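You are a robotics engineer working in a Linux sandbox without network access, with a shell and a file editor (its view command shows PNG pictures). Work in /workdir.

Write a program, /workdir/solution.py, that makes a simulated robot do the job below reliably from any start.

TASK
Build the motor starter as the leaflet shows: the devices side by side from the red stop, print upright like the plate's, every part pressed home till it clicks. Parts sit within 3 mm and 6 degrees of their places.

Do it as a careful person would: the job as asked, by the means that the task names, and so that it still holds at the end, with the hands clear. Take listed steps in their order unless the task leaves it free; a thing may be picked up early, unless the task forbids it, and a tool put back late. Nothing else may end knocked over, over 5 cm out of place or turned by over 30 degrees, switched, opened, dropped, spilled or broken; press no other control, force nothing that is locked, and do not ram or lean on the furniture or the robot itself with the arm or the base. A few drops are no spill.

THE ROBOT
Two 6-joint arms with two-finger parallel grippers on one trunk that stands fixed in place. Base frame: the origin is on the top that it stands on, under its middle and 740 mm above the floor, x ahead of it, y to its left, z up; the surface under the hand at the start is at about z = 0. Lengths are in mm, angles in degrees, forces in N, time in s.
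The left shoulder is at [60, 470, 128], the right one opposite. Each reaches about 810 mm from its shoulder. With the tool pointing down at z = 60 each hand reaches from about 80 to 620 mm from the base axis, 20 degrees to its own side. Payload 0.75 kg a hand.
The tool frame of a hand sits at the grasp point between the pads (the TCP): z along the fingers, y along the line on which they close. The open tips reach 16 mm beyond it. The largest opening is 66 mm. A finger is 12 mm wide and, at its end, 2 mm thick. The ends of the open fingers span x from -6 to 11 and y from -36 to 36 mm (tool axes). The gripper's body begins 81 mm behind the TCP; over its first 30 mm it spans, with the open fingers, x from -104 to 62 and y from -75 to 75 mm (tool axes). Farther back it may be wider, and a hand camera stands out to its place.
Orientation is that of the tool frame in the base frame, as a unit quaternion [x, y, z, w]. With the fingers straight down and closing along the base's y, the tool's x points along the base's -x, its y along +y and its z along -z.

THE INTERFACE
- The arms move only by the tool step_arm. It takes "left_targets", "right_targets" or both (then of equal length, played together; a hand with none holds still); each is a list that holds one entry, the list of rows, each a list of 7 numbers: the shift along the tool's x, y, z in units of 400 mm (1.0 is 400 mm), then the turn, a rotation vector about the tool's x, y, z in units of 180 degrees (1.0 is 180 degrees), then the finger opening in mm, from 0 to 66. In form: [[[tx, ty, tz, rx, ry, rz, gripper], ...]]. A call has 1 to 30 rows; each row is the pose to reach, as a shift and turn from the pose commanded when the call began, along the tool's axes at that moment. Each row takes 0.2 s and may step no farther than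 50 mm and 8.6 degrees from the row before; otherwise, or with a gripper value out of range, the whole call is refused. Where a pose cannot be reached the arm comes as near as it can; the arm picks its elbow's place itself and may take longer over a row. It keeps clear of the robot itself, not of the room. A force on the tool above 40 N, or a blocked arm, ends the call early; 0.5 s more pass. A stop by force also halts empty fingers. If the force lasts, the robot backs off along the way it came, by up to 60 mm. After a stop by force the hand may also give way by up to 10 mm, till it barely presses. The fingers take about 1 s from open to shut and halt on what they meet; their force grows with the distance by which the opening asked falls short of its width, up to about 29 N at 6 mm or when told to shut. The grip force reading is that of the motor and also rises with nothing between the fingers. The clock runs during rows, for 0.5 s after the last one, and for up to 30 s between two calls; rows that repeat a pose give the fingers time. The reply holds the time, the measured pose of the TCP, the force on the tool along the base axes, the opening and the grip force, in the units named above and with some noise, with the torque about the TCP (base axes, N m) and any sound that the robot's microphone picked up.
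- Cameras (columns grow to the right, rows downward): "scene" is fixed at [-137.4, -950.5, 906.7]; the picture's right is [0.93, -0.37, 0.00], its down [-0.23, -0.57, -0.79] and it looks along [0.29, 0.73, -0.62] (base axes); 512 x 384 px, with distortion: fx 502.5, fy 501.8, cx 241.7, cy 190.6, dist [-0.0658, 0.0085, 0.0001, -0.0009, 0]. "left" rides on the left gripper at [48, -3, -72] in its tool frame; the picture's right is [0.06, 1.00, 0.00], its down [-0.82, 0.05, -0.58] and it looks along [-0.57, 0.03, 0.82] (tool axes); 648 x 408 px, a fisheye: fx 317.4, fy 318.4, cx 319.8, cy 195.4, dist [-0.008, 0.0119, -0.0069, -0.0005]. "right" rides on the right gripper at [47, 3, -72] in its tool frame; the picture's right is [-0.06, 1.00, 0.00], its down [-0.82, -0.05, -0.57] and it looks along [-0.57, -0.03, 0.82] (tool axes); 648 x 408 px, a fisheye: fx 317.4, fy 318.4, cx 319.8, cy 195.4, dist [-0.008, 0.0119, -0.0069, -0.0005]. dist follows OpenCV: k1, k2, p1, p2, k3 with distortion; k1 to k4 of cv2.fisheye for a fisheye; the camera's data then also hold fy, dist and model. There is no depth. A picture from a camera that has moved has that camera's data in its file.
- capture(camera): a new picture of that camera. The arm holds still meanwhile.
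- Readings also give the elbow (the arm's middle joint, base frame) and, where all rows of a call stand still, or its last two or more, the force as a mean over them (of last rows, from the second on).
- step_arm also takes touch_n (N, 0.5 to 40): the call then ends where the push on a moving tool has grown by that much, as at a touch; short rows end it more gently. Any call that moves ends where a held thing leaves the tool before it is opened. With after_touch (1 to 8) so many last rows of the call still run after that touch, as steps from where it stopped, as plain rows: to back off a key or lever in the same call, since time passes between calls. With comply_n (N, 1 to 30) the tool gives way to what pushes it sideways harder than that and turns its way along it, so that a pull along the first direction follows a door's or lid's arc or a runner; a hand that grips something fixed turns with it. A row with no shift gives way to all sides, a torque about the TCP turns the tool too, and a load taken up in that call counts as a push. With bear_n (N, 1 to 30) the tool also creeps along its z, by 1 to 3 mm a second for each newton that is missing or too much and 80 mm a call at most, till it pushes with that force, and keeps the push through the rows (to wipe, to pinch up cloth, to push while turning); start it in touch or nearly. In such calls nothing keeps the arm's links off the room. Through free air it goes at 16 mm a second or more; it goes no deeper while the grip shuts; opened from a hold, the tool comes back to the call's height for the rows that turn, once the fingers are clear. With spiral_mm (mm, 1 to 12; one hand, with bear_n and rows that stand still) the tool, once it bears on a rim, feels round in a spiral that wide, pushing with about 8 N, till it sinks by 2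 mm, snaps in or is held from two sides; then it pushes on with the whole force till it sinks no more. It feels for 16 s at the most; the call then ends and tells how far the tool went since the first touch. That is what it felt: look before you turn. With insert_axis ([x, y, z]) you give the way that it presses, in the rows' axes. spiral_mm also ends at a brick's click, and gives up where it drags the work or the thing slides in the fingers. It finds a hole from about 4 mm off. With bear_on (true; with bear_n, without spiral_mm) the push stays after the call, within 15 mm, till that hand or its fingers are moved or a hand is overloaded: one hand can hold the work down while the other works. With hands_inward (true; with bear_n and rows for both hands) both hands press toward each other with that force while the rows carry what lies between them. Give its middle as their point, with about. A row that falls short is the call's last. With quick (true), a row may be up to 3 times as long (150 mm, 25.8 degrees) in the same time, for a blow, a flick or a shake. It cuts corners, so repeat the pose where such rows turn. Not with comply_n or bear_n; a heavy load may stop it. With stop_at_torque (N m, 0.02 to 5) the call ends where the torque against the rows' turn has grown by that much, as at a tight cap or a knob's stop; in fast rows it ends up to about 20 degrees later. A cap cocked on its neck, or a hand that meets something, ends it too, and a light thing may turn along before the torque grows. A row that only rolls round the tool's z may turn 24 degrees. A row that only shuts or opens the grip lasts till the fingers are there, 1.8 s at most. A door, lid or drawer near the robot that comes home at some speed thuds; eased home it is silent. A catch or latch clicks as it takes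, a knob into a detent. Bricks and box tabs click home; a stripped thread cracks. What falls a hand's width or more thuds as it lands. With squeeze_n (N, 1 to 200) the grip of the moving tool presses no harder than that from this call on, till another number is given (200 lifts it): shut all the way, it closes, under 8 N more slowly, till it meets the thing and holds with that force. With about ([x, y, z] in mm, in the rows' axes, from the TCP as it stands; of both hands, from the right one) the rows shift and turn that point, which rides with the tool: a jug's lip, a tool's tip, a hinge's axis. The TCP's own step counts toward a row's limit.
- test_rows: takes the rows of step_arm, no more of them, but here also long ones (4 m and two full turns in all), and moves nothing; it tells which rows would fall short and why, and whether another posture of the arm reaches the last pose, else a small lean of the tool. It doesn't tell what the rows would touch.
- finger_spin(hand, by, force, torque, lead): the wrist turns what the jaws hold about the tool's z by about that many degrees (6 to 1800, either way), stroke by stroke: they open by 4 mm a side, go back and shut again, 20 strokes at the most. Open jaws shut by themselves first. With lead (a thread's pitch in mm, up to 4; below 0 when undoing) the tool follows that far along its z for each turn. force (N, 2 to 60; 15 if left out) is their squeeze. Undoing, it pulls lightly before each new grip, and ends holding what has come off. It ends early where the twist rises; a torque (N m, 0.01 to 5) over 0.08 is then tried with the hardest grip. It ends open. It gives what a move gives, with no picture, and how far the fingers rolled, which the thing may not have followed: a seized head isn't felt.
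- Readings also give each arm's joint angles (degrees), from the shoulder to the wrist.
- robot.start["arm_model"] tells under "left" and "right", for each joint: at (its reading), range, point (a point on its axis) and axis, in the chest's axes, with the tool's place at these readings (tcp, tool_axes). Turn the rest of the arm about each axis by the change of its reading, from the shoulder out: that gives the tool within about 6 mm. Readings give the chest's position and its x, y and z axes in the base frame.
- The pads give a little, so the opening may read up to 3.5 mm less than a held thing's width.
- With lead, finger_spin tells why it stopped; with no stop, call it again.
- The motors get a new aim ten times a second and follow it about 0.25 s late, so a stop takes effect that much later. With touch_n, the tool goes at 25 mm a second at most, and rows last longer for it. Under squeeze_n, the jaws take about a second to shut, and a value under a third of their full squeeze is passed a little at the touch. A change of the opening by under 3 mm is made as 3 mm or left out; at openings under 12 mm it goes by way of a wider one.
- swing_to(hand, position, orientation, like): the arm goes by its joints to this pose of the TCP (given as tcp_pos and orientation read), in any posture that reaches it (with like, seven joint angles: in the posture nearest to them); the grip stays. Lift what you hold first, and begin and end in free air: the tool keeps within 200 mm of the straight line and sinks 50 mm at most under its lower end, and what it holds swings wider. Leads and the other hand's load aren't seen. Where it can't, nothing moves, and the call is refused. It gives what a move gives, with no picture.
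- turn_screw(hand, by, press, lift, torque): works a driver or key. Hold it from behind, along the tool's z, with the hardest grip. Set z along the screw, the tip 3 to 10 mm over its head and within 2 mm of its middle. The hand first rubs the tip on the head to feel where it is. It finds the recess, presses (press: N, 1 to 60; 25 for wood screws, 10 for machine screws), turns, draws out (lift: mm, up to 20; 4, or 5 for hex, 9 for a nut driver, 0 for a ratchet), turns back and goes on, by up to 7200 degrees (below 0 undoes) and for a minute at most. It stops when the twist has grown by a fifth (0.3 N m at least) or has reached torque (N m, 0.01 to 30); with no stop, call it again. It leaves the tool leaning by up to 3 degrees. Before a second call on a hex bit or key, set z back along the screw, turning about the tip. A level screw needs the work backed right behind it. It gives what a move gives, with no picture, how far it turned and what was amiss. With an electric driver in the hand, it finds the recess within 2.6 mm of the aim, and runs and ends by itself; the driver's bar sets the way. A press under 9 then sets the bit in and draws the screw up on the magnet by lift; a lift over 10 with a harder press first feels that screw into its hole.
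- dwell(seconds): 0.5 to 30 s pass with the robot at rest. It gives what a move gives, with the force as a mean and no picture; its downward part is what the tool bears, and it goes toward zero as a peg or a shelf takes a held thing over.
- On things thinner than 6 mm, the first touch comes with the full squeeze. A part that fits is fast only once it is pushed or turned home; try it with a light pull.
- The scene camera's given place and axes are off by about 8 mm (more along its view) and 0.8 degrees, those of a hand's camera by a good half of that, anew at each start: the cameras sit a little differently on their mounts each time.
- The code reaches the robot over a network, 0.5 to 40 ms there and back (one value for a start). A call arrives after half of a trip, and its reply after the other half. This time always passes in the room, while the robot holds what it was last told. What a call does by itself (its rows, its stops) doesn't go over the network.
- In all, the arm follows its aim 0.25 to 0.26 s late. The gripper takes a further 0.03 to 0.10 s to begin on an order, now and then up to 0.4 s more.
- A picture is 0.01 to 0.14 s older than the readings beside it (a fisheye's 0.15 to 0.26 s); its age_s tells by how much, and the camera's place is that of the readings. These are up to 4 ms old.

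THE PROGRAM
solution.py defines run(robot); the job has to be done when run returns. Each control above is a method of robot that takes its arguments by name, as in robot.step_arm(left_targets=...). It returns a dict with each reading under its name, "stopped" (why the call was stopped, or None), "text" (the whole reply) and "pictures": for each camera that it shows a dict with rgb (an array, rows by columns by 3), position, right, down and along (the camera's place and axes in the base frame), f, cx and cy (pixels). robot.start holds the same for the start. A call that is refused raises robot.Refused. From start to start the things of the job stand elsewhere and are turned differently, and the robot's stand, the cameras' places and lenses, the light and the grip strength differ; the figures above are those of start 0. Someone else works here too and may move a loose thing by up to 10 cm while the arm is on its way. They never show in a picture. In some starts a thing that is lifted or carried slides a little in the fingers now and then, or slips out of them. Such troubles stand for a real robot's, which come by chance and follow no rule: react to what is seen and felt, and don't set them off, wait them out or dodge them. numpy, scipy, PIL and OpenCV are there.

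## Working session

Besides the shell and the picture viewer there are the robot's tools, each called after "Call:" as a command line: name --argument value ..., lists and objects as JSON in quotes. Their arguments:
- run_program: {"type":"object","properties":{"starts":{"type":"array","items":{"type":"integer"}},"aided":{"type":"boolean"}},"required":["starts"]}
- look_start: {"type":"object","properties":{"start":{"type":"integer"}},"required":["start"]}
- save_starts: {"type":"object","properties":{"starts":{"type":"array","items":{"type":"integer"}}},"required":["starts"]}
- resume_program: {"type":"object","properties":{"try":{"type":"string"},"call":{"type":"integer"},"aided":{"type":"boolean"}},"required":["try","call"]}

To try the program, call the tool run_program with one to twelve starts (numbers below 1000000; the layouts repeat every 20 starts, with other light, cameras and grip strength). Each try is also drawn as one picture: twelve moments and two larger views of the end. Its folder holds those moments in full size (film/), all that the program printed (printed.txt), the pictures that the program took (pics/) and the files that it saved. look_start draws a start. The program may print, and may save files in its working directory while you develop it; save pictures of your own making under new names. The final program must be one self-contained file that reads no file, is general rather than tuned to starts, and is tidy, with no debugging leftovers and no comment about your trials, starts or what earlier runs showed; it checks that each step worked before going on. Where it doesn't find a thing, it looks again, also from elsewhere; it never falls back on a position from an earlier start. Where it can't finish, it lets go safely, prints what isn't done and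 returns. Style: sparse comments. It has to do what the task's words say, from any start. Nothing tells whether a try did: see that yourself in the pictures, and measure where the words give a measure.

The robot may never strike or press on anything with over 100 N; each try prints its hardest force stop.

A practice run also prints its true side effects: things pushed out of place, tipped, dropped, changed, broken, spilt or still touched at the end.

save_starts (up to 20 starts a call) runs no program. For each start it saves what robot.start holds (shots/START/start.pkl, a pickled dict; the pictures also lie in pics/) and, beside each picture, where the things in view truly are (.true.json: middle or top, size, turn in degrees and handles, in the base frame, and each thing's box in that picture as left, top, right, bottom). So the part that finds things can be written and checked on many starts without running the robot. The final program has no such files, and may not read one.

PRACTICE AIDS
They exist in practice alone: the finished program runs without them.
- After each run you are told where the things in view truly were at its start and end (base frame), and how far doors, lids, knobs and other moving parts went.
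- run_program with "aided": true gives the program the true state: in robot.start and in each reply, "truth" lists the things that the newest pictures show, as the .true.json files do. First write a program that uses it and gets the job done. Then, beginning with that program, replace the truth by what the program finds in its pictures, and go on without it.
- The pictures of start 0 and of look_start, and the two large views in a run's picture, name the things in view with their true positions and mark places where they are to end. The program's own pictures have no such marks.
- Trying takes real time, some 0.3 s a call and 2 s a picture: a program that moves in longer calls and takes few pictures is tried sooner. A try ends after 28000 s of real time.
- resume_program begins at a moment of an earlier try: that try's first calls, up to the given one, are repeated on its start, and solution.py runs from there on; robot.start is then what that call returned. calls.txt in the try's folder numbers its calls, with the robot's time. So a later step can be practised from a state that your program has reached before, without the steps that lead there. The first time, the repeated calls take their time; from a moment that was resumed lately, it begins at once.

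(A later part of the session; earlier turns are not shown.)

```bash
cd /workdir && grep "obs\|PRINT\|DONE\|>>\|TAKE" runs/011_start3/trace.txt | sed -n '1,104p' | sed 's/held \[\(.*\)\] 0\.\(..\) plate/h[\1] pl/' | awk 'NR<=36 || NR>=76' | cut -c1-170
```

```text
26 TAKE circuit breaker std
35   obs [ 7.6 -0.1 87.6 -0.1  0.2 -0. ] h[-0.1 -0.1 -1.6 -0.  -0.  -0.1] pl [-0.3 -1.4  0.   0.   0.   0. ] 0.75 ([270.0, 61.0, 136.0], -90.0, 0)
37   obs [ 3.2 -0.6 14.1  0.1  0.2  0.1] h[-0.1 -0.1 -1.5 -0.1 -0.   0. ] pl [ 0.3  0.8  0.1 -0.1 -0.2 -0.1] 0.70 ([270.0, 65.0, 62.0], -90.0, 0)
39   obs [ 2.3  1.6 10.6  0.3 -0.1 -0.1] h[-0.1  0.1 -1.6  0.1 -0.  -0. ] pl [-0.1 -0.1  0.1  0.1  0.   0. ] 0.64 ([271.0, 67.0, 59.0], -90.0, 1)
43   obs [ 0.6  0.2  2.1 -0.3  1.9 -0.2] h[-1.3 -0.1 -1.6 -0.   1.3 -0. ] pl [-0.6 -0.1 -0.2 -0.1  0.1  0.2] 0.67 ([270.0, 67.0, 50.0], -90.0, 2)
45    >> snap None
49  DONE circuit breaker [ 0.3  0.   1.6  0.1  0.2 -0.1] 0.60 nominal y 68.5 ([270.0, 69.0, 49.0], -90.0, 0) t 117.3
50 TAKE fuse holder std
60   obs [10.4 -0.4 88.8  0.1 -0.3  0.3] h[-0.7  0.  -1.   0.1  0.1  0.1] pl [-0.8 -0.2 -0.6  0.   0.  -0.1] 0.71 ([270.0, 23.0, 135.0], -90.0, 0)
62   obs [ 4.2  0.6  9.1  0.  -2.1 -0.1] h[ 0.5 -0.  -6.5  0.1 -1.5  0.2] pl [0.2 0.4 0.7 0.  0.5 0. ] 0.60 ([271.0, 30.0, 57.0], -90.0, 2)
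64   obs [-1.2  0.7 10.5 -0.  -0.4  0.2] h[ 0.4 -0.1 -6.6  0.  -1.5  0.2] pl [ 0.3  0.   0.2 -0.   0.3 -0. ] 0.60 ([271.0, 33.0, 58.0], -90.0, 0)
68   obs [-0.7  0.6  5.5 -0.2  1.3 -0. ] h[-1.   0.  -6.5  0.1  0.   0.2] pl [ 0.3  0.  -0.1 -0.  -0.   0.1] 0.60 ([271.0, 32.0, 53.0], -90.0, 2)
71   obs [-0.7  0.8  7.3 -0.3  0.3  0. ] h[-1.  -0.  -6.5  0.1  0.   0.2] pl [-0.1  0.   0.1  0.   0.2 -0. ] 0.59 ([271.0, 32.0, 55.0], -90.0, 1)
78   obs [-0.5 -0.2  4.8 -0.7  2.2 -0.2] h[-2.6 -0.1 -6.4 -0.   1.8 -0. ] pl [-0.1 -0.  -0.1 -0.1 -0.2  0. ] 0.59 ([270.0, 31.0, 52.0], -90.0, 3)
81   obs [ 0.3  0.5  9.2 -0.2 -0.1 -0.1] h[-2.7 -0.1 -6.4  0.   1.8 -0. ] pl [ 0.3  0.4  0.2  0.1 -0.1  0. ] 0.59 ([271.0, 32.0, 57.0], -90.0, 1)
84   obs [-0.6  0.3  3.  -0.2  1.8 -0. ] h[-4.   0.1 -6.3  0.3  3.3  0. ] pl [-0.4  0.  -0.1 -0.  -0.1  0. ] 0.58 ([270.0, 32.0, 51.0], -90.0, 2)
86    >> snap None
90  DONE fuse holder [ 0.   0.2  0.9 -0.2  2.   0. ] 0.45 nominal y 33.0 ([270.0, 32.0, 48.0], -90.0, 2) t 179.6
91 TAKE contactor std
101   obs [ 6.7 -2.2 92.3  0.1 -0.   0.1] h[ 0.3 -0.2 -1.6 -0.1  0.1  0.2] pl [ 1.3  1.1  0.1  0.1  0.  -0.1] 0.72 ([268.0, -6.0, 139.0], -90.0, 0)
103   obs [ 5.8 -1.7 15.1 -0.2  0.3 -0.4] h[ 0.3 -0.2 -1.5 -0.2  0.2  0.2] pl [ 1.1  0.7  0.6  0.2 -0.6  0.2] 0.55 ([269.0, -5.0, 62.0], -90.0, 0)
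105   obs [ 1.5  0.5  5.9  0.1  0.4 -0.1] h[ 0.3 -0.2 -1.4 -0.1  0.2  0.2] pl [ 0.2 -0.   0.4 -0.  -0.3  0. ] 0.49 ([271.0, -1.0, 53.0], -90.0, 0)
111   obs [ 1.3 -0.1  1.9 -0.4  2.2  0.1] h[-0.5 -0.2 -1.3 -0.2  1.2  0.2] pl [-2.1 -0.3 -0.2  0.2 -0.1 -0.1] 0.45 ([270.0, 0.0, 49.0], -90.0, 1)
114    >> snap None
118  DONE contactor [ 0.6 -0.2  0.4 -0.1  1.2 -0.1] 0.51 nominal y 1.0 ([270.0, 1.0, 47.0], -90.0, 0) t 223.7
119 TAKE timer std
130   obs [15.3  1.9 88.   1.9 -4.3 -0.5] h[-1.4 -0.  -1.   0.   0.5 -0.4] pl [-1.1 -0.1 -1.4 -0.   0.5 -0. ] 0.54 ([271.0, -41.0, 134.0], -91.0, 5)
132   obs [ 4.6 -0.8 12.   0.2 -1.2  0.4] h[-0.8 -0.1 -3.9 -0.  -0.4  0. ] pl [ 1.9  1.3 -0.  -0.1 -0.1  0.1] 0.45 ([270.0, -35.0, 58.0], -90.0, 2)
134   obs [ 1.4  1.9 11.7  0.3 -0.4  0.2] h[-0.8 -0.1 -3.9 -0.  -0.4 -0. ] pl [-1.1 -0.9  0.5 -0.   0.3 -0. ] 0.45 ([272.0, -31.0, 58.0], -90.0, 1)
141   obs [ 1.3 -0.2  5.8 -0.2 -0.1 -0.1] h[-0.7 -0.1 -3.8 -0.  -0.5 -0. ] pl [-0.3 -0.  -0.2  0.1 -0.  -0. ] 0.45 ([270.0, -31.0, 52.0], -90.0, 0)
144   obs [ 1.4  0.1  7.1  0.1 -0.1 -0.1] h[-0.6 -0.1 -3.8 -0.  -0.5 -0. ] pl [-0.2 -0.6  1.2 -0.1  0.1 -0. ] 0.46 ([270.0, -31.0, 54.0], -90.0, 0)
151   obs [ 1.5  0.1  5.8  0.5  0.3 -0.1] h[-0.5 -0.1 -3.8 -0.1 -0.7 -0. ] pl [-0.2  0.6 -1.3  0.  -0.   0.1] 0.46 ([270.0, -31.0, 52.0], -90.0, 0)
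154   obs [ 0.8 -0.3  9.3  0.2  0.2 -0.1] h[-0.5 -0.1 -3.9 -0.  -0.7 -0. ] pl [ 0.5  0.  -1.   0.  -0.   0. ] 0.45 ([270.0, -31.0, 54.0], -90.0, 0)
158   obs [ 1.4 -0.1  5.9  0.3 -0.  -0.1] h[-0.2 -0.1 -3.8 -0.  -1.  -0. ] pl [-0.2  0.   1.1  0.  -0.  -0. ] 0.47 ([270.0, -31.0, 52.0], -90.0, 0)
161   obs [ 0.7 -0.6 10.7  0.1 -0.2 -0.2] h[-0.2 -0.1 -3.9 -0.  -1.1 -0. ] pl [ 0.4  0.3 -0.2 -0.   0.1  0.1] 0.45 ([270.0, -31.0, 57.0], -90.0, 0)
168   obs [ 1.5  1.4  6.3  0.4  0.2 -0. ] h[-0.1 -0.1 -3.8 -0.  -1.1 -0.1] pl [-0.6 -0.4  0.1  0.1 -0.  -0.1] 0.44 ([271.0, -31.0, 52.0], -90.0, 0)
321   obs [ 0.5 -0.   8.2 -0.1 -0.5  0.1] h[ 7.3 -0.1 -3.5  0.  -8.9  0.1] pl [ 0.7 -0.2  0.4  0.   0.2 -0.1] 0.44 ([270.0, -30.0, 54.0], -90.0, 1)
324   obs [ 1.5  0.2  4.6 -0.1 -0.4 -0. ] h[ 7.3 -0.  -3.5  0.  -8.9  0.1] pl [-0.7  0.4 -0.4  0.  -0.2  0. ] 0.45 ([270.0, -30.0, 51.0], -90.0, 1)
325 PRINT timer: it doesn't click
329   obs [ 19.5  10.9  81.    5.1 -11.6   0.4] h[ 6.2 -0.1 -8.9 -0.  -7.6  0.2] pl [ 1.3 -0.4 -0.3  0.1  0.2 -0.1] 0.53 ([278.0, -43.0, 126.0], -90.0, 13)
331   obs [ 4.6 -0.8 16.9  0.1  0.1 -0.1] h[ 6.2 -0.1 -9.  -0.  -7.7  0.1] pl [-0.6 -0.1 -1.  -0.2 -0.2 -0. ] 0.45 ([269.0, -34.0, 61.0], -90.0, 0)
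333   obs [ 1.1 -1.4  8.1  0.3 -0.4 -0.2] h[ 6.6 -0.1 -8.9  0.  -8.2  0.1] pl [-0.6  0.5  1.5 -0.1  0.   0.1] 0.45 ([269.0, -30.0, 54.0], -90.0, 1)
340   obs [ 1.9  0.5  5.9  1.  -0.4 -0.1] h[ 7.2 -0.2 -8.8 -0.1 -8.7  0.1] pl [-0.6 -0.1 -0.4  0.1  0.1 -0.1] 0.44 ([270.0, -30.0, 52.0], -90.0, 1)
343   obs [ 0.5 -1.2 10.1  0.2 -0.  -0.1] h[ 7.3 -0.2 -8.8 -0.1 -8.8  0.1] pl [ 0.9 -0.2  0.7 -0.1 -0.1  0. ] 0.44 ([269.0, -29.0, 57.0], -90.0, 0)
348   obs [ 1.8  0.3  5.1  0.5 -0.4 -0.1] h[ 8.  -0.1 -8.7 -0.1 -9.5  0.1] pl [-0.7  0.3 -1.5  0.  -0.   0. ] 0.45 ([270.0, -30.0, 50.0], -90.0, 1)
351   obs [ 0.7 -0.8 11.   0.1 -0.4 -0.1] h[ 8.3 -0.1 -8.7 -0.1 -9.7  0.1] pl [ 0.4 -0.4  1.1 -0.1  0.   0. ] 0.45 ([269.0, -29.0, 57.0], -90.0, 1)
358   obs [ 1.8 -0.4  4.4  0.4 -0.8 -0.1] h[  9.1  -0.1  -8.6  -0.  -10.6   0.2] pl [-0.5 -0.1 -0.3  0.1  0.  -0.1] 0.45 ([270.0, -30.0, 50.0], -90.0, 1)
361   obs [ 1.  -1.5  8.1 -0.1 -0.7 -0.1] h[ 10.3  -0.   -8.4   0.  -11.7   0.1] pl [ 0.7  0.1 -0.5  0.   0.  -0. ] 0.43 ([269.0, -29.0, 53.0], -90.0, 1)
362    >> pop None
368   obs [ 1.5 -1.   5.7  1.1 -1.6 -0. ] h[ 11.5   0.1  -8.2   0.2 -12.8   0.1] pl [-0.7 -0.   0.9  0.2 -0.1 -0.1] 0.44 ([268.0, -29.0, 52.0], -90.0, 2)
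371   obs [-0.  -3.  11.6 -0.  -1.   0.1] h[ 12.5   0.1  -8.    0.1 -13.8   0.2] pl [ 1.9  0.4  1.5  0.1  0.2 -0. ] 0.45 ([267.0, -28.0, 59.0], -90.0, 1)
373    >> pop None
374    >> snap None
381 PRINT timer: it doesn't show in its place
383  DONE timer [ 0.6 -1.3  0.9  0.6  1.3 -0.5] 0.23 nominal y -31.0 ([263.0, -29.0, 50.0], -91.0, 7) t 648.7
384 TAKE relay socket std
395   obs [12.4  1.9 88.1  4.  -7.3 -0.6] h[ 1.3  0.3 -0.3  1.2 -0.5 -0.2] pl [-0.5 -0.6 -0.4 -0.5  0.2  0. ] 0.46 ([271.0, -61.0, 120.0], -91.0, 9)
397   obs [ 5.  -0.2 16.  -0.8 -0.2  0.4] h[ 1.3  0.2 -0.4  0.5 -0.5  0.3] pl [-1.   0.3  1.8  0.   0.2 -0. ] 0.38 ([270.0, -55.0, 50.0], -90.0, 1)
399   obs [ 4.5 -0.4 10.3  0.  -0.2 -0.2] h[ 1.3  0.2 -0.4  0.4 -0.5  0.3] pl [-2.1  0.  -1.2  0.1 -0.   0.1] 0.38 ([270.0, -52.0, 43.0], -90.0, 1)
406   obs [ 4.  -3.7  5.8  2.   1.2 -0. ] h[ 1.4  0.2 -0.4  0.3 -0.7  0.4] pl [-0.4  0.1 -0.7 -0.1  0.2 -0.1] 0.35 ([266.0, -52.0, 38.0], -90.0, 3)
409   obs [ 4.4 -4.8  6.3  0.1 -0.2 -0.4] h[ 1.4  0.2 -0.4  0.3 -0.8  0.5] pl [-0.4 -0.   0.5 -0.1 -0.1  0. ] 0.35 ([265.0, -51.0, 38.0], -91.0, 1)
416   obs [ 6.  -3.9  4.5  6.3  0.3 -0.8] h[ 2.4  0.2 -0.6  0.5 -3.2  0.6] pl [-1.7  0.1 -0.9 -0.2  0.   0.2] 0.29 ([264.0, -51.0, 36.0], -91.0, 6)
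419   obs [ 5.4 -6.5 10.9 -0.1 -1.  -0.3] h[ 2.6  0.  -0.6  0.1 -3.7  0.8] pl [ 0.6 -0.3  0.7  0.1 -0.1 -0.2] 0.34 ([264.0, -51.0, 43.0], -91.0, 1)
426   obs [ 3.2  0.4  4.6  5.1  0.9 -0.4] h[ 3.2  0.1 -0.6  0.6 -4.9  0.6] pl [-0.8 -0.  -0.   0.3  0.3 -0.4] 0.32 ([268.0, -49.0, 36.0], -91.0, 5)
429   obs [ 1.9 -1.3 10.6 -0.2 -0.8  0.3] h[ 3.6 -0.  -0.4 -0.5 -5.6  1.4] pl [ 1.1 -0.2  0.3 -0.4 -0.2  0.1] 0.34 ([268.0, -48.0, 43.0], -91.0, 1)
```

```bash
cd /workdir && for r in 8 3; do grep -A1 "bear 6.0\|TAKE\|DONE" runs/011_start$r/trace.txt | grep "obs\|TAKE\|DONE\|bear 6" | sed 's/held.*(\[/ ([/' | sed 's/^\([0-9]*\)    bear 6.0 \[.*\] \[\(.*\)\]/F[\2]/' | awk '/^F/{f=$0; next} {print $0, f; f=""}' | cut -c1-120 | sed -n '14,62p' | awk 'NR%2==1 || /TAKE|DONE/' ; done
```

```text
140   obs [ 0.7  0.8  6.1  0.3  0.4 -0.1]  ([271.0, -31.0, 52.0], -90.0, 0) F[-2.4  5.7  5.2]
156   obs [ 0.7  0.8  6.2  0.2  1.2 -0.1]  ([271.0, -32.0, 52.0], -90.0, 1) F[-3.5  7.2  3.8]
171   obs [ 0.2  0.   5.6 -0.1  0.2 -0. ]  ([270.0, -31.0, 51.0], -90.0, 1) F[ 2.4 -4.8  7.7]
189   obs [ 0.2  1.4  6.5  0.1  0.1 -0. ]  ([271.0, -31.0, 52.0], -90.0, 0) F[-1.9  4.8  2.9]
204   obs [ 0.3  0.   6.   0.2  0.  -0.1]  ([270.0, -31.0, 52.0], -90.0, 0) F[-1.3  1.4  4.2]
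229   obs [ 0.5 -0.3  5.   0.4 -0.2 -0.1]  ([270.0, -31.0, 51.0], -90.0, 0) F[ 2.5 -6.7  8.5]
247   obs [ 0.5  0.6  5.8  0.  -0.2 -0.1]  ([271.0, -31.0, 51.0], -90.0, 0) F[-0.   0.1  4.9]
260   obs [ 0.6  1.3  6.6  0.2  0.8 -0.1]  ([271.0, -31.0, 52.0], -90.0, 1) F[-3.5  6.4  3.5]
281   obs [ 0.5  1.1  6.3 -0.  -0.  -0.1]  ([271.0, -31.0, 52.0], -90.0, 0) F[ 1.2 -2.1  7.2]
297   obs [ 0.5  1.3  6.6  0.3  0.1 -0.1]  ([271.0, -31.0, 52.0], -90.0, 0) F[ 0.5 -2.4  6.5]
315   obs [ 0.4  0.5  6.1 -0.2 -0.  -0. ]  ([271.0, -31.0, 52.0], -90.0, 1) F[-2.8  6.7  5.1]
335   obs [ 0.2  1.5  6.7  0.2 -0.  -0. ]  ([271.0, -31.0, 52.0], -90.0, 0) F[-2.2  3.9  3.3]
353   obs [ 0.4  0.8  6.2  0.8 -0.2 -0.1]  ([271.0, -31.0, 52.0], -90.0, 0) F[ 2.1 -5.8 10.3]
372   obs [ 0.2  0.4  6.6  0.1 -0.2  0. ]  ([270.0, -31.0, 52.0], -90.0, 0) F[-2.8  5.9  3.2]
385  DONE timer [ 0.4  0.3  1.6  0.1  2.  -0. ] 0.52 nominal y -31.0 ([270.0, -32.0, 47.0], -90.0, 2) t 642.4 F[ 3.2 -5.
386 TAKE relay socket std 
417   obs [ 1.1 -0.1  5.7  0.4  0.1  0. ]  ([270.0, -54.0, 37.0], -90.0, 1) F[-1.8  3.6  2.2]
437   obs [ 0.8 -0.2  7.1  0.5  0.2  0. ]  ([269.0, -53.0, 39.0], -90.0, 1) F[-0.7  0.8 -0.3]
463   obs [ 0.9 -0.1  5.8  0.8  0.1  0.2]  ([269.0, -53.0, 37.0], -90.0, 1) F[-2.5  5.   4.3]
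483   obs [ 1.2 -0.2  6.2  1.9  0.9 -0. ]  ([269.0, -53.0, 38.0], -91.0, 2) F[-2.8  4.7  2.8]
503   obs [ 0.9 -0.2  6.1  0.4  0.3 -0.1]  ([270.0, -53.0, 38.0], -90.0, 1) F[-0.9 -0.   3.8]
528   obs [ 1.  -0.2  6.2  0.2  0.9 -0. ]  ([270.0, -53.0, 38.0], -90.0, 1) F[ 0.1 -2.6  5.5]
548   obs [ 1.  -0.2  6.5  0.1  0.3 -0.2]  ([270.0, -53.0, 38.0], -90.0, 0) F[-2.3  1.9  2.5]
573   obs [ 1.5 -0.1  4.4  0.5  0.4  0. ]  ([270.0, -53.0, 36.0], -90.0, 1) F[ 1.8 -7.7  9.9]
592   obs [ 0.6 -0.1  5.3 -0.6  0.6  0.2]  ([270.0, -53.0, 37.0], -90.0, 0) F[ 0.  -2.7  6. ]
612   obs [ 0.8 -0.1  5.6  0.6  0.8 -0. ]  ([270.0, -52.0, 37.0], -90.0, 1) F[-3.9  5.7  4.8]
151   obs [ 1.5  0.1  5.8  0.5  0.3 -0.1]  ([270.0, -31.0, 52.0], -90.0, 0) F[-3.4  6.   1.4]
168   obs [ 1.5  1.4  6.3  0.4  0.2 -0. ]  ([271.0, -31.0, 52.0], -90.0, 0) F[ 1.8 -5.1  7.9]
191   obs [ 1.4 -0.2  5.5  0.3 -0.3 -0.1]  ([270.0, -31.0, 52.0], -90.0, 0) F[ 2.5 -6.2  7.3]
211   obs [ 1.1  0.6  5.6  0.8 -0.3 -0.1]  ([270.0, -30.0, 52.0], -90.0, 1) F[-2.9  4.8  1.9]
228   obs [ 1.3  0.4  5.5  0.3 -0.1 -0. ]  ([270.0, -30.0, 52.0], -90.0, 0) F[-4.   6.   4.5]
254   obs [ 1.3  0.4  5.1  0.6 -0.2 -0.1]  ([270.0, -30.0, 51.0], -90.0, 0) F[-3.3  6.3  3.1]
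269   obs [ 1.3  0.1  5.3  0.4 -0.1 -0.1]  ([270.0, -30.0, 51.0], -90.0, 0) F[-3.2  4.8  4.3]
291   obs [ 1.6  0.9  5.9  0.5 -0.4  0. ]  ([271.0, -30.0, 52.0], -90.0, 1) F[-2.4  4.4  5. ]
308   obs [ 1.2 -0.2  5.1  0.9 -0.6 -0. ]  ([269.0, -30.0, 51.0], -90.0, 1) F[ 0.7 -4.7  6.5]
324   obs [ 1.5  0.2  4.6 -0.1 -0.4 -0. ]  ([270.0, -30.0, 51.0], -90.0, 1) F[ 1.5 -7.9  9.2]
348   obs [ 1.8  0.3  5.1  0.5 -0.4 -0.1]  ([270.0, -30.0, 50.0], -90.0, 1) F[-2.1  2.1  6.2]
368   obs [ 1.5 -1.   5.7  1.1 -1.6 -0. ]  ([268.0, -29.0, 52.0], -90.0, 2) F[-2.   0.8  4.9]
383  DONE timer [ 0.6 -1.3  0.9  0.6  1.3 -0.5] 0.23 nominal y -31.0 ([263.0, -29.0, 50.0], -91.0, 7) t 648.7 F[ 0.8 -8.
384 TAKE relay socket std 
416   obs [ 6.  -3.9  4.5  6.3  0.3 -0.8]  ([264.0, -51.0, 36.0], -91.0, 6) F[  2.7 -14.1   8.6]
436   obs [ 3.8 -0.   4.2  0.9 -0.  -0.3]  ([269.0, -47.0, 36.0], -91.0, 2) F[-3.4 -1.3  4.2]
465   obs [ 4.8 -0.9  6.1  6.4  9.9 -0.4]  ([265.0, -42.0, 41.0], -90.0, 29) F[-3.  -8.7  8.4]
```

```bash
cd /workdir; ls; wc -l src/*.py; cat mk.sh; cat src/h_job.py
```

```text
am.py
ba.py
ba2.py
base.py
dev.py
dv.py
e1.py
e2.py
e3.py
e4.py
e5.py
e6.py
e7.py
fing.py
fr.py
fr2.py
fr3.py
fr4.py
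fr5.py
lay.py
m1.py
mk.sh
mock.py
models0.py
o2.py
ortho.py
pics
runs
sheet.py
shots
solution.py
src
start0
t1.py
t10.py
t11.py
t12.py
t13.py
t14.py
t15.py
t16.py
t17.py
t18.py
t19.py
t2.py
t20.py
t21.py
t3.py
t4.py
t5.py
t6.py
t7.py
t8.py
t9.py
tmp
tri.py
   85 src/a_geom.py
  107 src/b_shape.py
   58 src/c_parts.py
  265 src/d_view.py
  215 src/e_arm.py
   47 src/f_calib.py
  117 src/g_hand.py
  362 src/h_job.py
   57 src/log.py
 1313 total
#!/bin/bash
# usage: mk.sh extra files... ; concatenates src + extras into solution.py
cd /workdir; cat "$@" > solution.py; python3 -c "compile(open('solution.py').read(),'s','exec')"


# ---------------------------------------------------------------- the job

# In the leaflet's order: part, hand, its place on the plate (x, z), the fingertips on it (x, z), its width there, weight
STEPS = [
    ("circuit breaker", "left", (-93.5, 13.5), (-3, 44.5), 45, 2.2),
    ("fuse holder", "left", (-58, 13.5), (0, 44.5), 45, 0.6),
    ("contactor", "left", (-26, 13.5), (-3, 45), 45, 3.0),
    ("timer", "left", (6, 13.5), (0, 44.5), 45, 0.8),
    ("relay socket", "left", (29.5, 13.5), (1, 16), 58, 0.2),
    ("grey terminal", "right", (50, 13.5), (0, 33), 38, 0.2),
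    ("grey terminal", "right", (62.5, 13.5), (0, 33), 38, 0.2),
    ("grey terminal", "right", (75, 13.5), (0, 33), 38, 0.2),
    ("blue terminal", "right", (87.5, 13.5), (0, 33), 38, 0.2),
    ("earth terminal", "right", (100, 13.5), (0, 33), 38, 0.2),
    ("end stop", "right", (113.5, 13.5), (0, 18), 46, 0.2),
    ("fuse carrier", "right", (-58, 77.5), (-2.5, 8.5), 30, 0.2),
    ("auxiliary block", "left", (-26, 77.5), (-3, 9), 36, 0.2),
    ("relay", "right", (29.5, 45.5), (-3, 17), 28, 0.2),
    ("marker", "right", (113.5, 45.5), (-2.5, 9), 28, 0.2),
]
SEEN = 0.27  # the least score of a true match
TIPPING = 50  # how far the tool leans to take up a fallen part


class Grip:
    """The tool's pose in a part's own axes, and the part's width there."""

    def __init__(self, T, width):
        self.T, self.width, self.opening = T, width, min(OPEN, width + 16)


class Part(Body):
    def __init__(self, name, hand, seat, tips, width, weight):
        super().__init__(SHAPES[name])
        self.name, self.hand, self.weight = name, hand, weight
        self.seat = self.sits = pose((seat[0], 0, seat[1]))
        self.plugs_in = seat[1] > 20
        self.grip = Grip(pose((tips[0], 0, tips[1] + TIP), rot((180, 0, 0))), width)
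        self.lost, self.upset, self.clicked, self.done, self.tries = True, False, False, False, 0

    def seen_at(self, T):
        """Takes a sighting; of a part that looks the same both ways round, the way nearer to how it last stood."""
        last = flat(0, 0, 0, -90) if self.T is None else self.T
        ways = [T, T @ flat(0, 0, 0, 180)] if self.shape.symmetric else [T]
        T = min(ways, key=lambda way: norm(apart(way, last)[3:]))
        self.T = turned(T, apply(T, self.shape.centre), lean_of(T)) if norm(lean_of(T)) < 4 else T
        self.lost = False

    def sides(self, T):
        """The part's own level directions in which the camera can stand for a grip."""
        axes = (0, 1) if T[2, 2] > 0.7 else (1,) if T[2, 2] < -0.7 else (2,)
        return [sign * np.eye(3)[axis] for axis in axes for sign in (1, -1)]

    def grip_from(self, T, side, tilt=0):
        up = np.eye(3)[np.abs(T[2, :3]).argmax()]
        up = up * np.sign(up @ T[2, :3])
        across = np.cross(side, up)
        axes = rot(-tilt * across) @ np.c_[side, across, -up]
        middle, width = self.shape.centre, np.abs(across) @ self.shape.size
        if width > 60:
            middle, width = 54 * UP, self.grip.width
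        tips = middle + 5 * axes[:, 2]
        height = (tips - self.shape.centre) @ up + np.abs(up) @ self.shape.size / 2
        tips = tips + up * max(0, 2 + 5 * np.sin(np.radians(tilt)) - height)
        return Grip(pose(tips - TIP * axes[:, 2], axes), width)

    def next_grip(self, T):
        """The grip for the rail, or else the one that tips the part a quarter turn toward upright."""
        return self.grip if T[2, 2] > 0.7 else self.grip_from(T, self.sides(T)[0], TIPPING)


class Job:
    def __init__(self, robot):
        self.hands = {side: Hand(robot, side) for side in ("left", "right")}
        self.parts = [Part(name, self.hands[side], *rest) for name, side, *rest in STEPS]
        self.troubles = (Trouble, robot.Refused)

    def assembly(self, hand):
        plate = hand.places["plate"]
        return [Body(PLATE, plate)] + [Body(part.shape, plate @ part.sits) for part in self.parts if part.done]

    def others(self, part):
        loose = [other for other in self.parts if not (other is part or other.done or other.lost)]
        return self.assembly(part.hand) + loose

    # ---- finding

    def survey(self):
        for side in ("right", "left"):
            self.hands[side].park()
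        for side in ("right", "left"):
            hand = self.hands[side]
            views = hand.survey()
            if side == "right":
                hand.park()
            board = hand.places["board"]
            cells = apply(board, grid(np.arange(-100, 101, 50), np.arange(-125, 126, 50), 8))
            rests = [rot(yaw * UP) @ board[:3, :3] for yaw in (-4, 4, -12, 12)]
            for part in self.parts:
                if part.hand is hand:
                    score, body = best_of(scan(view, part.shape, cells, rests, self.others(part)) for view in views)
                    if score > SEEN:
                        part.seen_at(body.T)

    def view_of(self, hand, spot, yaw, distance):
        x, y = np.clip(spot[0], 200, 470), hand.outward * np.clip(hand.outward * spot[1], -130, 520)
        hand.opening = OPEN
        hand.travel(hand.aimed(np.array([x, y, spot[2]]), yaw, 10, distance, 24))
        return hand.look()

    def match_near(self, part, view, spot, reach):
        """The best match, lying in any way, within reach of a spot; the part's own seat counts too."""
        hand, others = part.hand, self.others(part)
        steps = np.arange(-reach, reach + 1, 50)
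        cells = [(x, y, hand.floor(x, y)) for x, y in spot[:2] + grid(steps, steps) if 90 < x < 540]
        matches = [scan(view, part.shape, cells, part.shape.rests(12), others)]
        seat = Body(part.shape, hand.places["plate"] @ part.seat)
        if np.abs(seat.centre - spot)[:2].max() < reach + 30:
            matches.append(settle(view, seat, others, 20))
        return best_of(settle(view, body, others, 3, loose=True) for _, body in matches if body)

    def find(self, part):
        """Looks for a part round where it last was, then over the board and the plate, and checks each find from near."""
        hand = part.hand
        board, plate = hand.places["board"][:3, 3], hand.places["plate"][:3, 3] + (0, 80 * hand.outward, 0)
        last = board if part.T is None else part.centre * (1, 1, 0)
        for spot, yaw, reach in ((last, 45, 100), (last, -20, 150), (board, 0, 200), (plate, 45, 200), (board, 90, 200)):
            try:
                view = self.view_of(hand, spot, yaw, 250 + reach / 3)
            except Trouble:
                continue
            score, body = self.match_near(part, view, spot, reach)
            if score > 0.6 * SEEN:
                score, body = self.match_near(part, self.view_of(hand, body.centre, 70, 170), body.centre, 0)
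            if score > SEEN:
                part.upset = True
                return part.seen_at(body.T)
        raise Trouble("not found")

    # ---- picking

    def room(self, part, T, grip, others):
        """How far the gripper stays from everything else when it takes the part at T."""
        points = apply(T @ grip.T, np.vstack([hull(grip.opening), HOUSING - 50 * UP]))
        return min(apply(T @ grip.T, HOUSING)[:, 2].min() - 10, *(other.distance(points) for other in others))

    def reachable(self, part, T, grip):
        return part.hand.reaches(T @ grip.T, grip.opening, 5 + 3 * part.tries)

    def free_place(self, part, grip, matrix):
        """Where the part, turned to matrix and then to any heading, can be set down and be taken again."""
        hand, others = part.hand, self.others(part)
        board = hand.places["board"]
        spots = [*apply(board, grid(np.linspace(-72, 72, 5), np.linspace(-90, 90, 5), 0)), *grid((340, 400), 510 * hand.outward, 0)]
        places = []
        for x, y, _ in spots:
            near = [other for other in others if other.distance(np.array([[x, y, 20]])) < 200] or others
            for yaw in np.arange(-135, 181, 45):
                T = part.shape.stood(rot(yaw * UP) @ matrix, x, y, hand.floor(x, y))
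                skin = Body(part.shape, T).skin[::5]
                room = min(16, self.room(part, T, grip, near), self.room(part, T, part.next_grip(T), near),
                           *(other.distance(skin) - 6 for other in near))
                awkward = norm((x - 330, y - board[1, 3])) + abs(wrap(yaw_of(T @ part.next_grip(T).T) + 90)) + abs(yaw) / 2
                places += [(room - awkward / 40, T)] if room > 4 else []
        places = [T for _, T in sorted(places, key=lambda place: -place[0])]
        for T in places[:40]:
            if self.reachable(part, T, grip) and self.reachable(part, T, part.next_grip(T)):
                return T
        raise Trouble("no free place to set it down")

    def take(self, part, grip):
        """Goes down to the part, looking on the way, grips it and lifts it."""
        hand = part.hand
        hand.opening = grip.opening
        start = part.T @ grip.T @ pose(-90 * UP)
        hand.travel(start)
        if hand.tool[2, 3] > start[2, 3] + 25:
            hand.move(start)
        for back in (40, 2):
            score, body = settle(hand.look(), part, self.others(part), 12, loose=part.upset)
            if score < SEEN:
                raise Trouble("it isn't where it was")
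            part.seen_at(body.T)
            hand.move(part.T @ grip.T @ pose(-back * UP), 20)
        hand.trim(part.T @ grip.T, PADS, 1.2, 1.5)
        if norm(hand.miss(part.T @ grip.T, PADS)) > 4:
            raise Trouble("the hand doesn't get down to it")
        hand.set_opening(0)
        if abs(hand.gap - grip.width) > 4:
            hand.set_opening(grip.opening)
            raise Trouble("the grip missed")
        held = inv(hand.tool) @ part.T
        held[:3, 3] -= (0, apply(held, part.shape.centre)[1], 0)
        hand.load, hand.support = Body(part.shape, held), 1.0
        hand.sag.carry(part.weight)
        hand.rise()

    def put(self, part, T):
        hand = part.hand
        hand.travel(T @ inv(hand.load.T))
        for height in (20, 4):
            hand.look_at_load()
            hand.move(shifted(T, height * UP) @ inv(hand.load.T), 16)
        hand.ease(shifted(T, -1.5 * UP) @ inv(hand.load.T), hand.load.centre, free=False)
        part.T, part.upset = T, True
        hand.release()
        hand.move(hand.tool @ pose(-35 * UP), 15)
        hand.rise()

    def fetch(self, part):
        """Takes the part by its grip for the rail. First stands it up, or moves it to where there is room, if need be."""
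        for _ in range(6):
            T, others, wanted = part.T, self.others(part), part.next_grip(part.T)
            plain = [part.grip_from(T, side) for side in part.sides(T)]
            rooms = {grip: min(self.room(part, T, grip, others), 10) for grip in [wanted, *plain]}
            rooms[wanted] += 10 if rooms[wanted] > 1.5 else 0.5
            grip = next((grip for grip in sorted(rooms, key=rooms.get, reverse=True) if self.reachable(part, T, grip)), None)
            if grip is None:
                raise Trouble("no grip is in reach")
            if grip is part.grip:
                return self.take(part, grip)
            matrix = rot(lean_of(T)) @ T[:3, :3] @ rot(90 * grip.T[:3, 1] * (grip is wanted))
            place = self.free_place(part, grip, rot(lean_of(matrix)) @ matrix)
            self.take(part, grip)
            self.put(part, place)
        raise Trouble("it can't be got into the right grip")

    # ---- fitting

    def see_plate(self, part, view, hiding):
        hand = part.hand
        for reach in (0, 25):
            if reach:
                hand.places["plate"] = search(view, Body(PLATE, hand.places["plate"]), hiding, reach, (-3, 0, 3), 4)[1].T
            plate = hand.places["plate"]
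            fit = Fit(view, self.assembly(hand), hiding, plate @ part.seat, (4, 4, 3, 0.5, 0.5, 0.7))
            if fit.support > 0.27:
                hand.places["plate"] = fit.move @ plate
                return
        raise Trouble("the plate doesn't show")

    def observe(self, part):
        """Looks at the held part and the plate together. Gives the part's shift and turn from its seat."""
        hand = part.hand
        view = hand.look_at_load()
        load = Body(part.shape, view.tool @ hand.load.T)
        self.see_plate(part, view, [load])
        return as_six(inv(hand.places["plate"] @ part.seat) @ load.T)

    def over_seat(self, part, along, height):
        return part.hand.places["plate"] @ shifted(part.seat, (along, 0, height)) @ inv(part.hand.load.T)

    def press(self, part):
        """Lets the part down and, if it sits true, presses harder and harder till it clicks."""
        hand, foot = part.hand, part.hand.load.T[:3, 3]
        hand.heard = ""
        try:
            hand.trim(self.over_seat(part, 0, 10), foot)
            hand.ease(self.over_seat(part, 0, -1), foot, free=False)
            hand.bear(-6 * UP, foot)
            if not hand.clicked and (np.abs(self.observe(part)) < (1.8, 1.8, 3.8, 4, 4, 4)).all():
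                for force in (12, 18, 24, 29, 34):
                    if not hand.clicked:
                        hand.bear(-force * UP, foot)
            hand.bear(0 * UP, foot)
        except Trouble:
            if not hand.clicked:
                raise
        return hand.clicked

    def place(self, part):
        """Brings a device down beside its neighbour and slides it over; a plug-in part comes straight down."""
        hand = part.hand
        hand.travel(self.over_seat(part, 0 if part.plugs_in else 8, 0))
        self.observe(part)
        if not part.plugs_in:
            hand.move(self.over_seat(part, 5, 14), 16)
            self.observe(part)
        for _ in range(5):
            hand.move(self.over_seat(part, 0 if part.plugs_in else 0.5, 10), 14)
            if norm(self.observe(part)[3:5]) < 2 and self.press(part):
                part.T, part.clicked = hand.places["plate"] @ part.seat, True
                hand.release()
                return hand.move(hand.eased(shifted(hand.tool, 45 * UP)), 15)
        raise Trouble("it doesn't click")

    def inspect(self, part, view):
        """Measures where a part that has clicked sits."""
        hand = part.hand
        seat = Body(part.shape, hand.places["plate"] @ part.seat)
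        self.see_plate(part, view, [seat])
        seat.T = hand.places["plate"] @ part.seat
        others = self.assembly(hand)
        fitted = Body(part.shape, Fit(view, [seat], others, seat.T, (2, 2, 1, 1.5, 1.5, 1.5), (8, 5, 3)).move @ seat.T)
        off = as_six(inv(seat.T) @ fitted.T)
        if score_of(view, fitted, others) < 0.5 * SEEN or norm(off[:3]) > 3 or norm(off[3:]) > 6:
            raise Trouble("it doesn't show in its place")
        part.sits, part.done = part.seat @ motion(off), True

    def back_off(self, part):
        hand = part.hand
        if hand.load and hand.gap < 4:
            part.T, hand.load = hand.tool @ hand.load.T, None
            hand.sag.carry(0)
        part.lost = not hand.load
        hand.rise()

    def mount(self, part):
        hand = part.hand
        for host in self.parts:
            if host.done and host.seat[0, 3] == part.seat[0, 3]:
                part.seat = host.sits @ inv(host.seat) @ part.seat
        hand.ceiling = 14 + max(86, *(body.skin[:, 2].max() for body in self.others(part)))
        for part.tries in range(7):
            try:
                if part.tries:
                    self.back_off(part)
                if part.clicked:
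                    return self.inspect(part, self.view_of(hand, part.centre, 100 - 15 * part.tries, 150))
                if not hand.load:
                    if part.lost:
                        self.find(part)
                    self.fetch(part)
                self.place(part)
                return self.inspect(part, hand.look())
            except self.troubles as trouble:
                print(f"{part.name}: {trouble}")
        raise Trouble(f"the {part.name} can't be fitted")

    def build(self):
        self.survey()
        for before, part in zip([self.parts[0], *self.parts], self.parts):
            if before.hand is not part.hand:
                before.hand.park()
            self.mount(part)

    def clear_away(self, hand):
        """Sets down whatever the hand still holds and takes it out of the way."""
        part = next((part for part in self.parts if not part.done), None)
        if hand.load:
            self.back_off(part)
        if hand.load:
            T = hand.tool @ hand.load.T
            self.put(part, self.free_place(part, Grip(inv(hand.load.T), hand.gap), rot(lean_of(T)) @ T[:3, :3]))
        hand.park()


def run(robot):
    job = Job(robot)
    try:
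        job.build()
    except job.troubles as trouble:
        print(f"Stopping: {trouble}")
    for hand in job.hands.values():
        try:
            job.clear_away(hand)
        except job.troubles as trouble:
            print(f"The {hand.side} hand can't be cleared: {trouble}")
    left = [part.name for part in job.parts if not part.done]
    print("Not done: " + ", ".join(left) if left else "Every part has clicked home and was seen in its place.")
```

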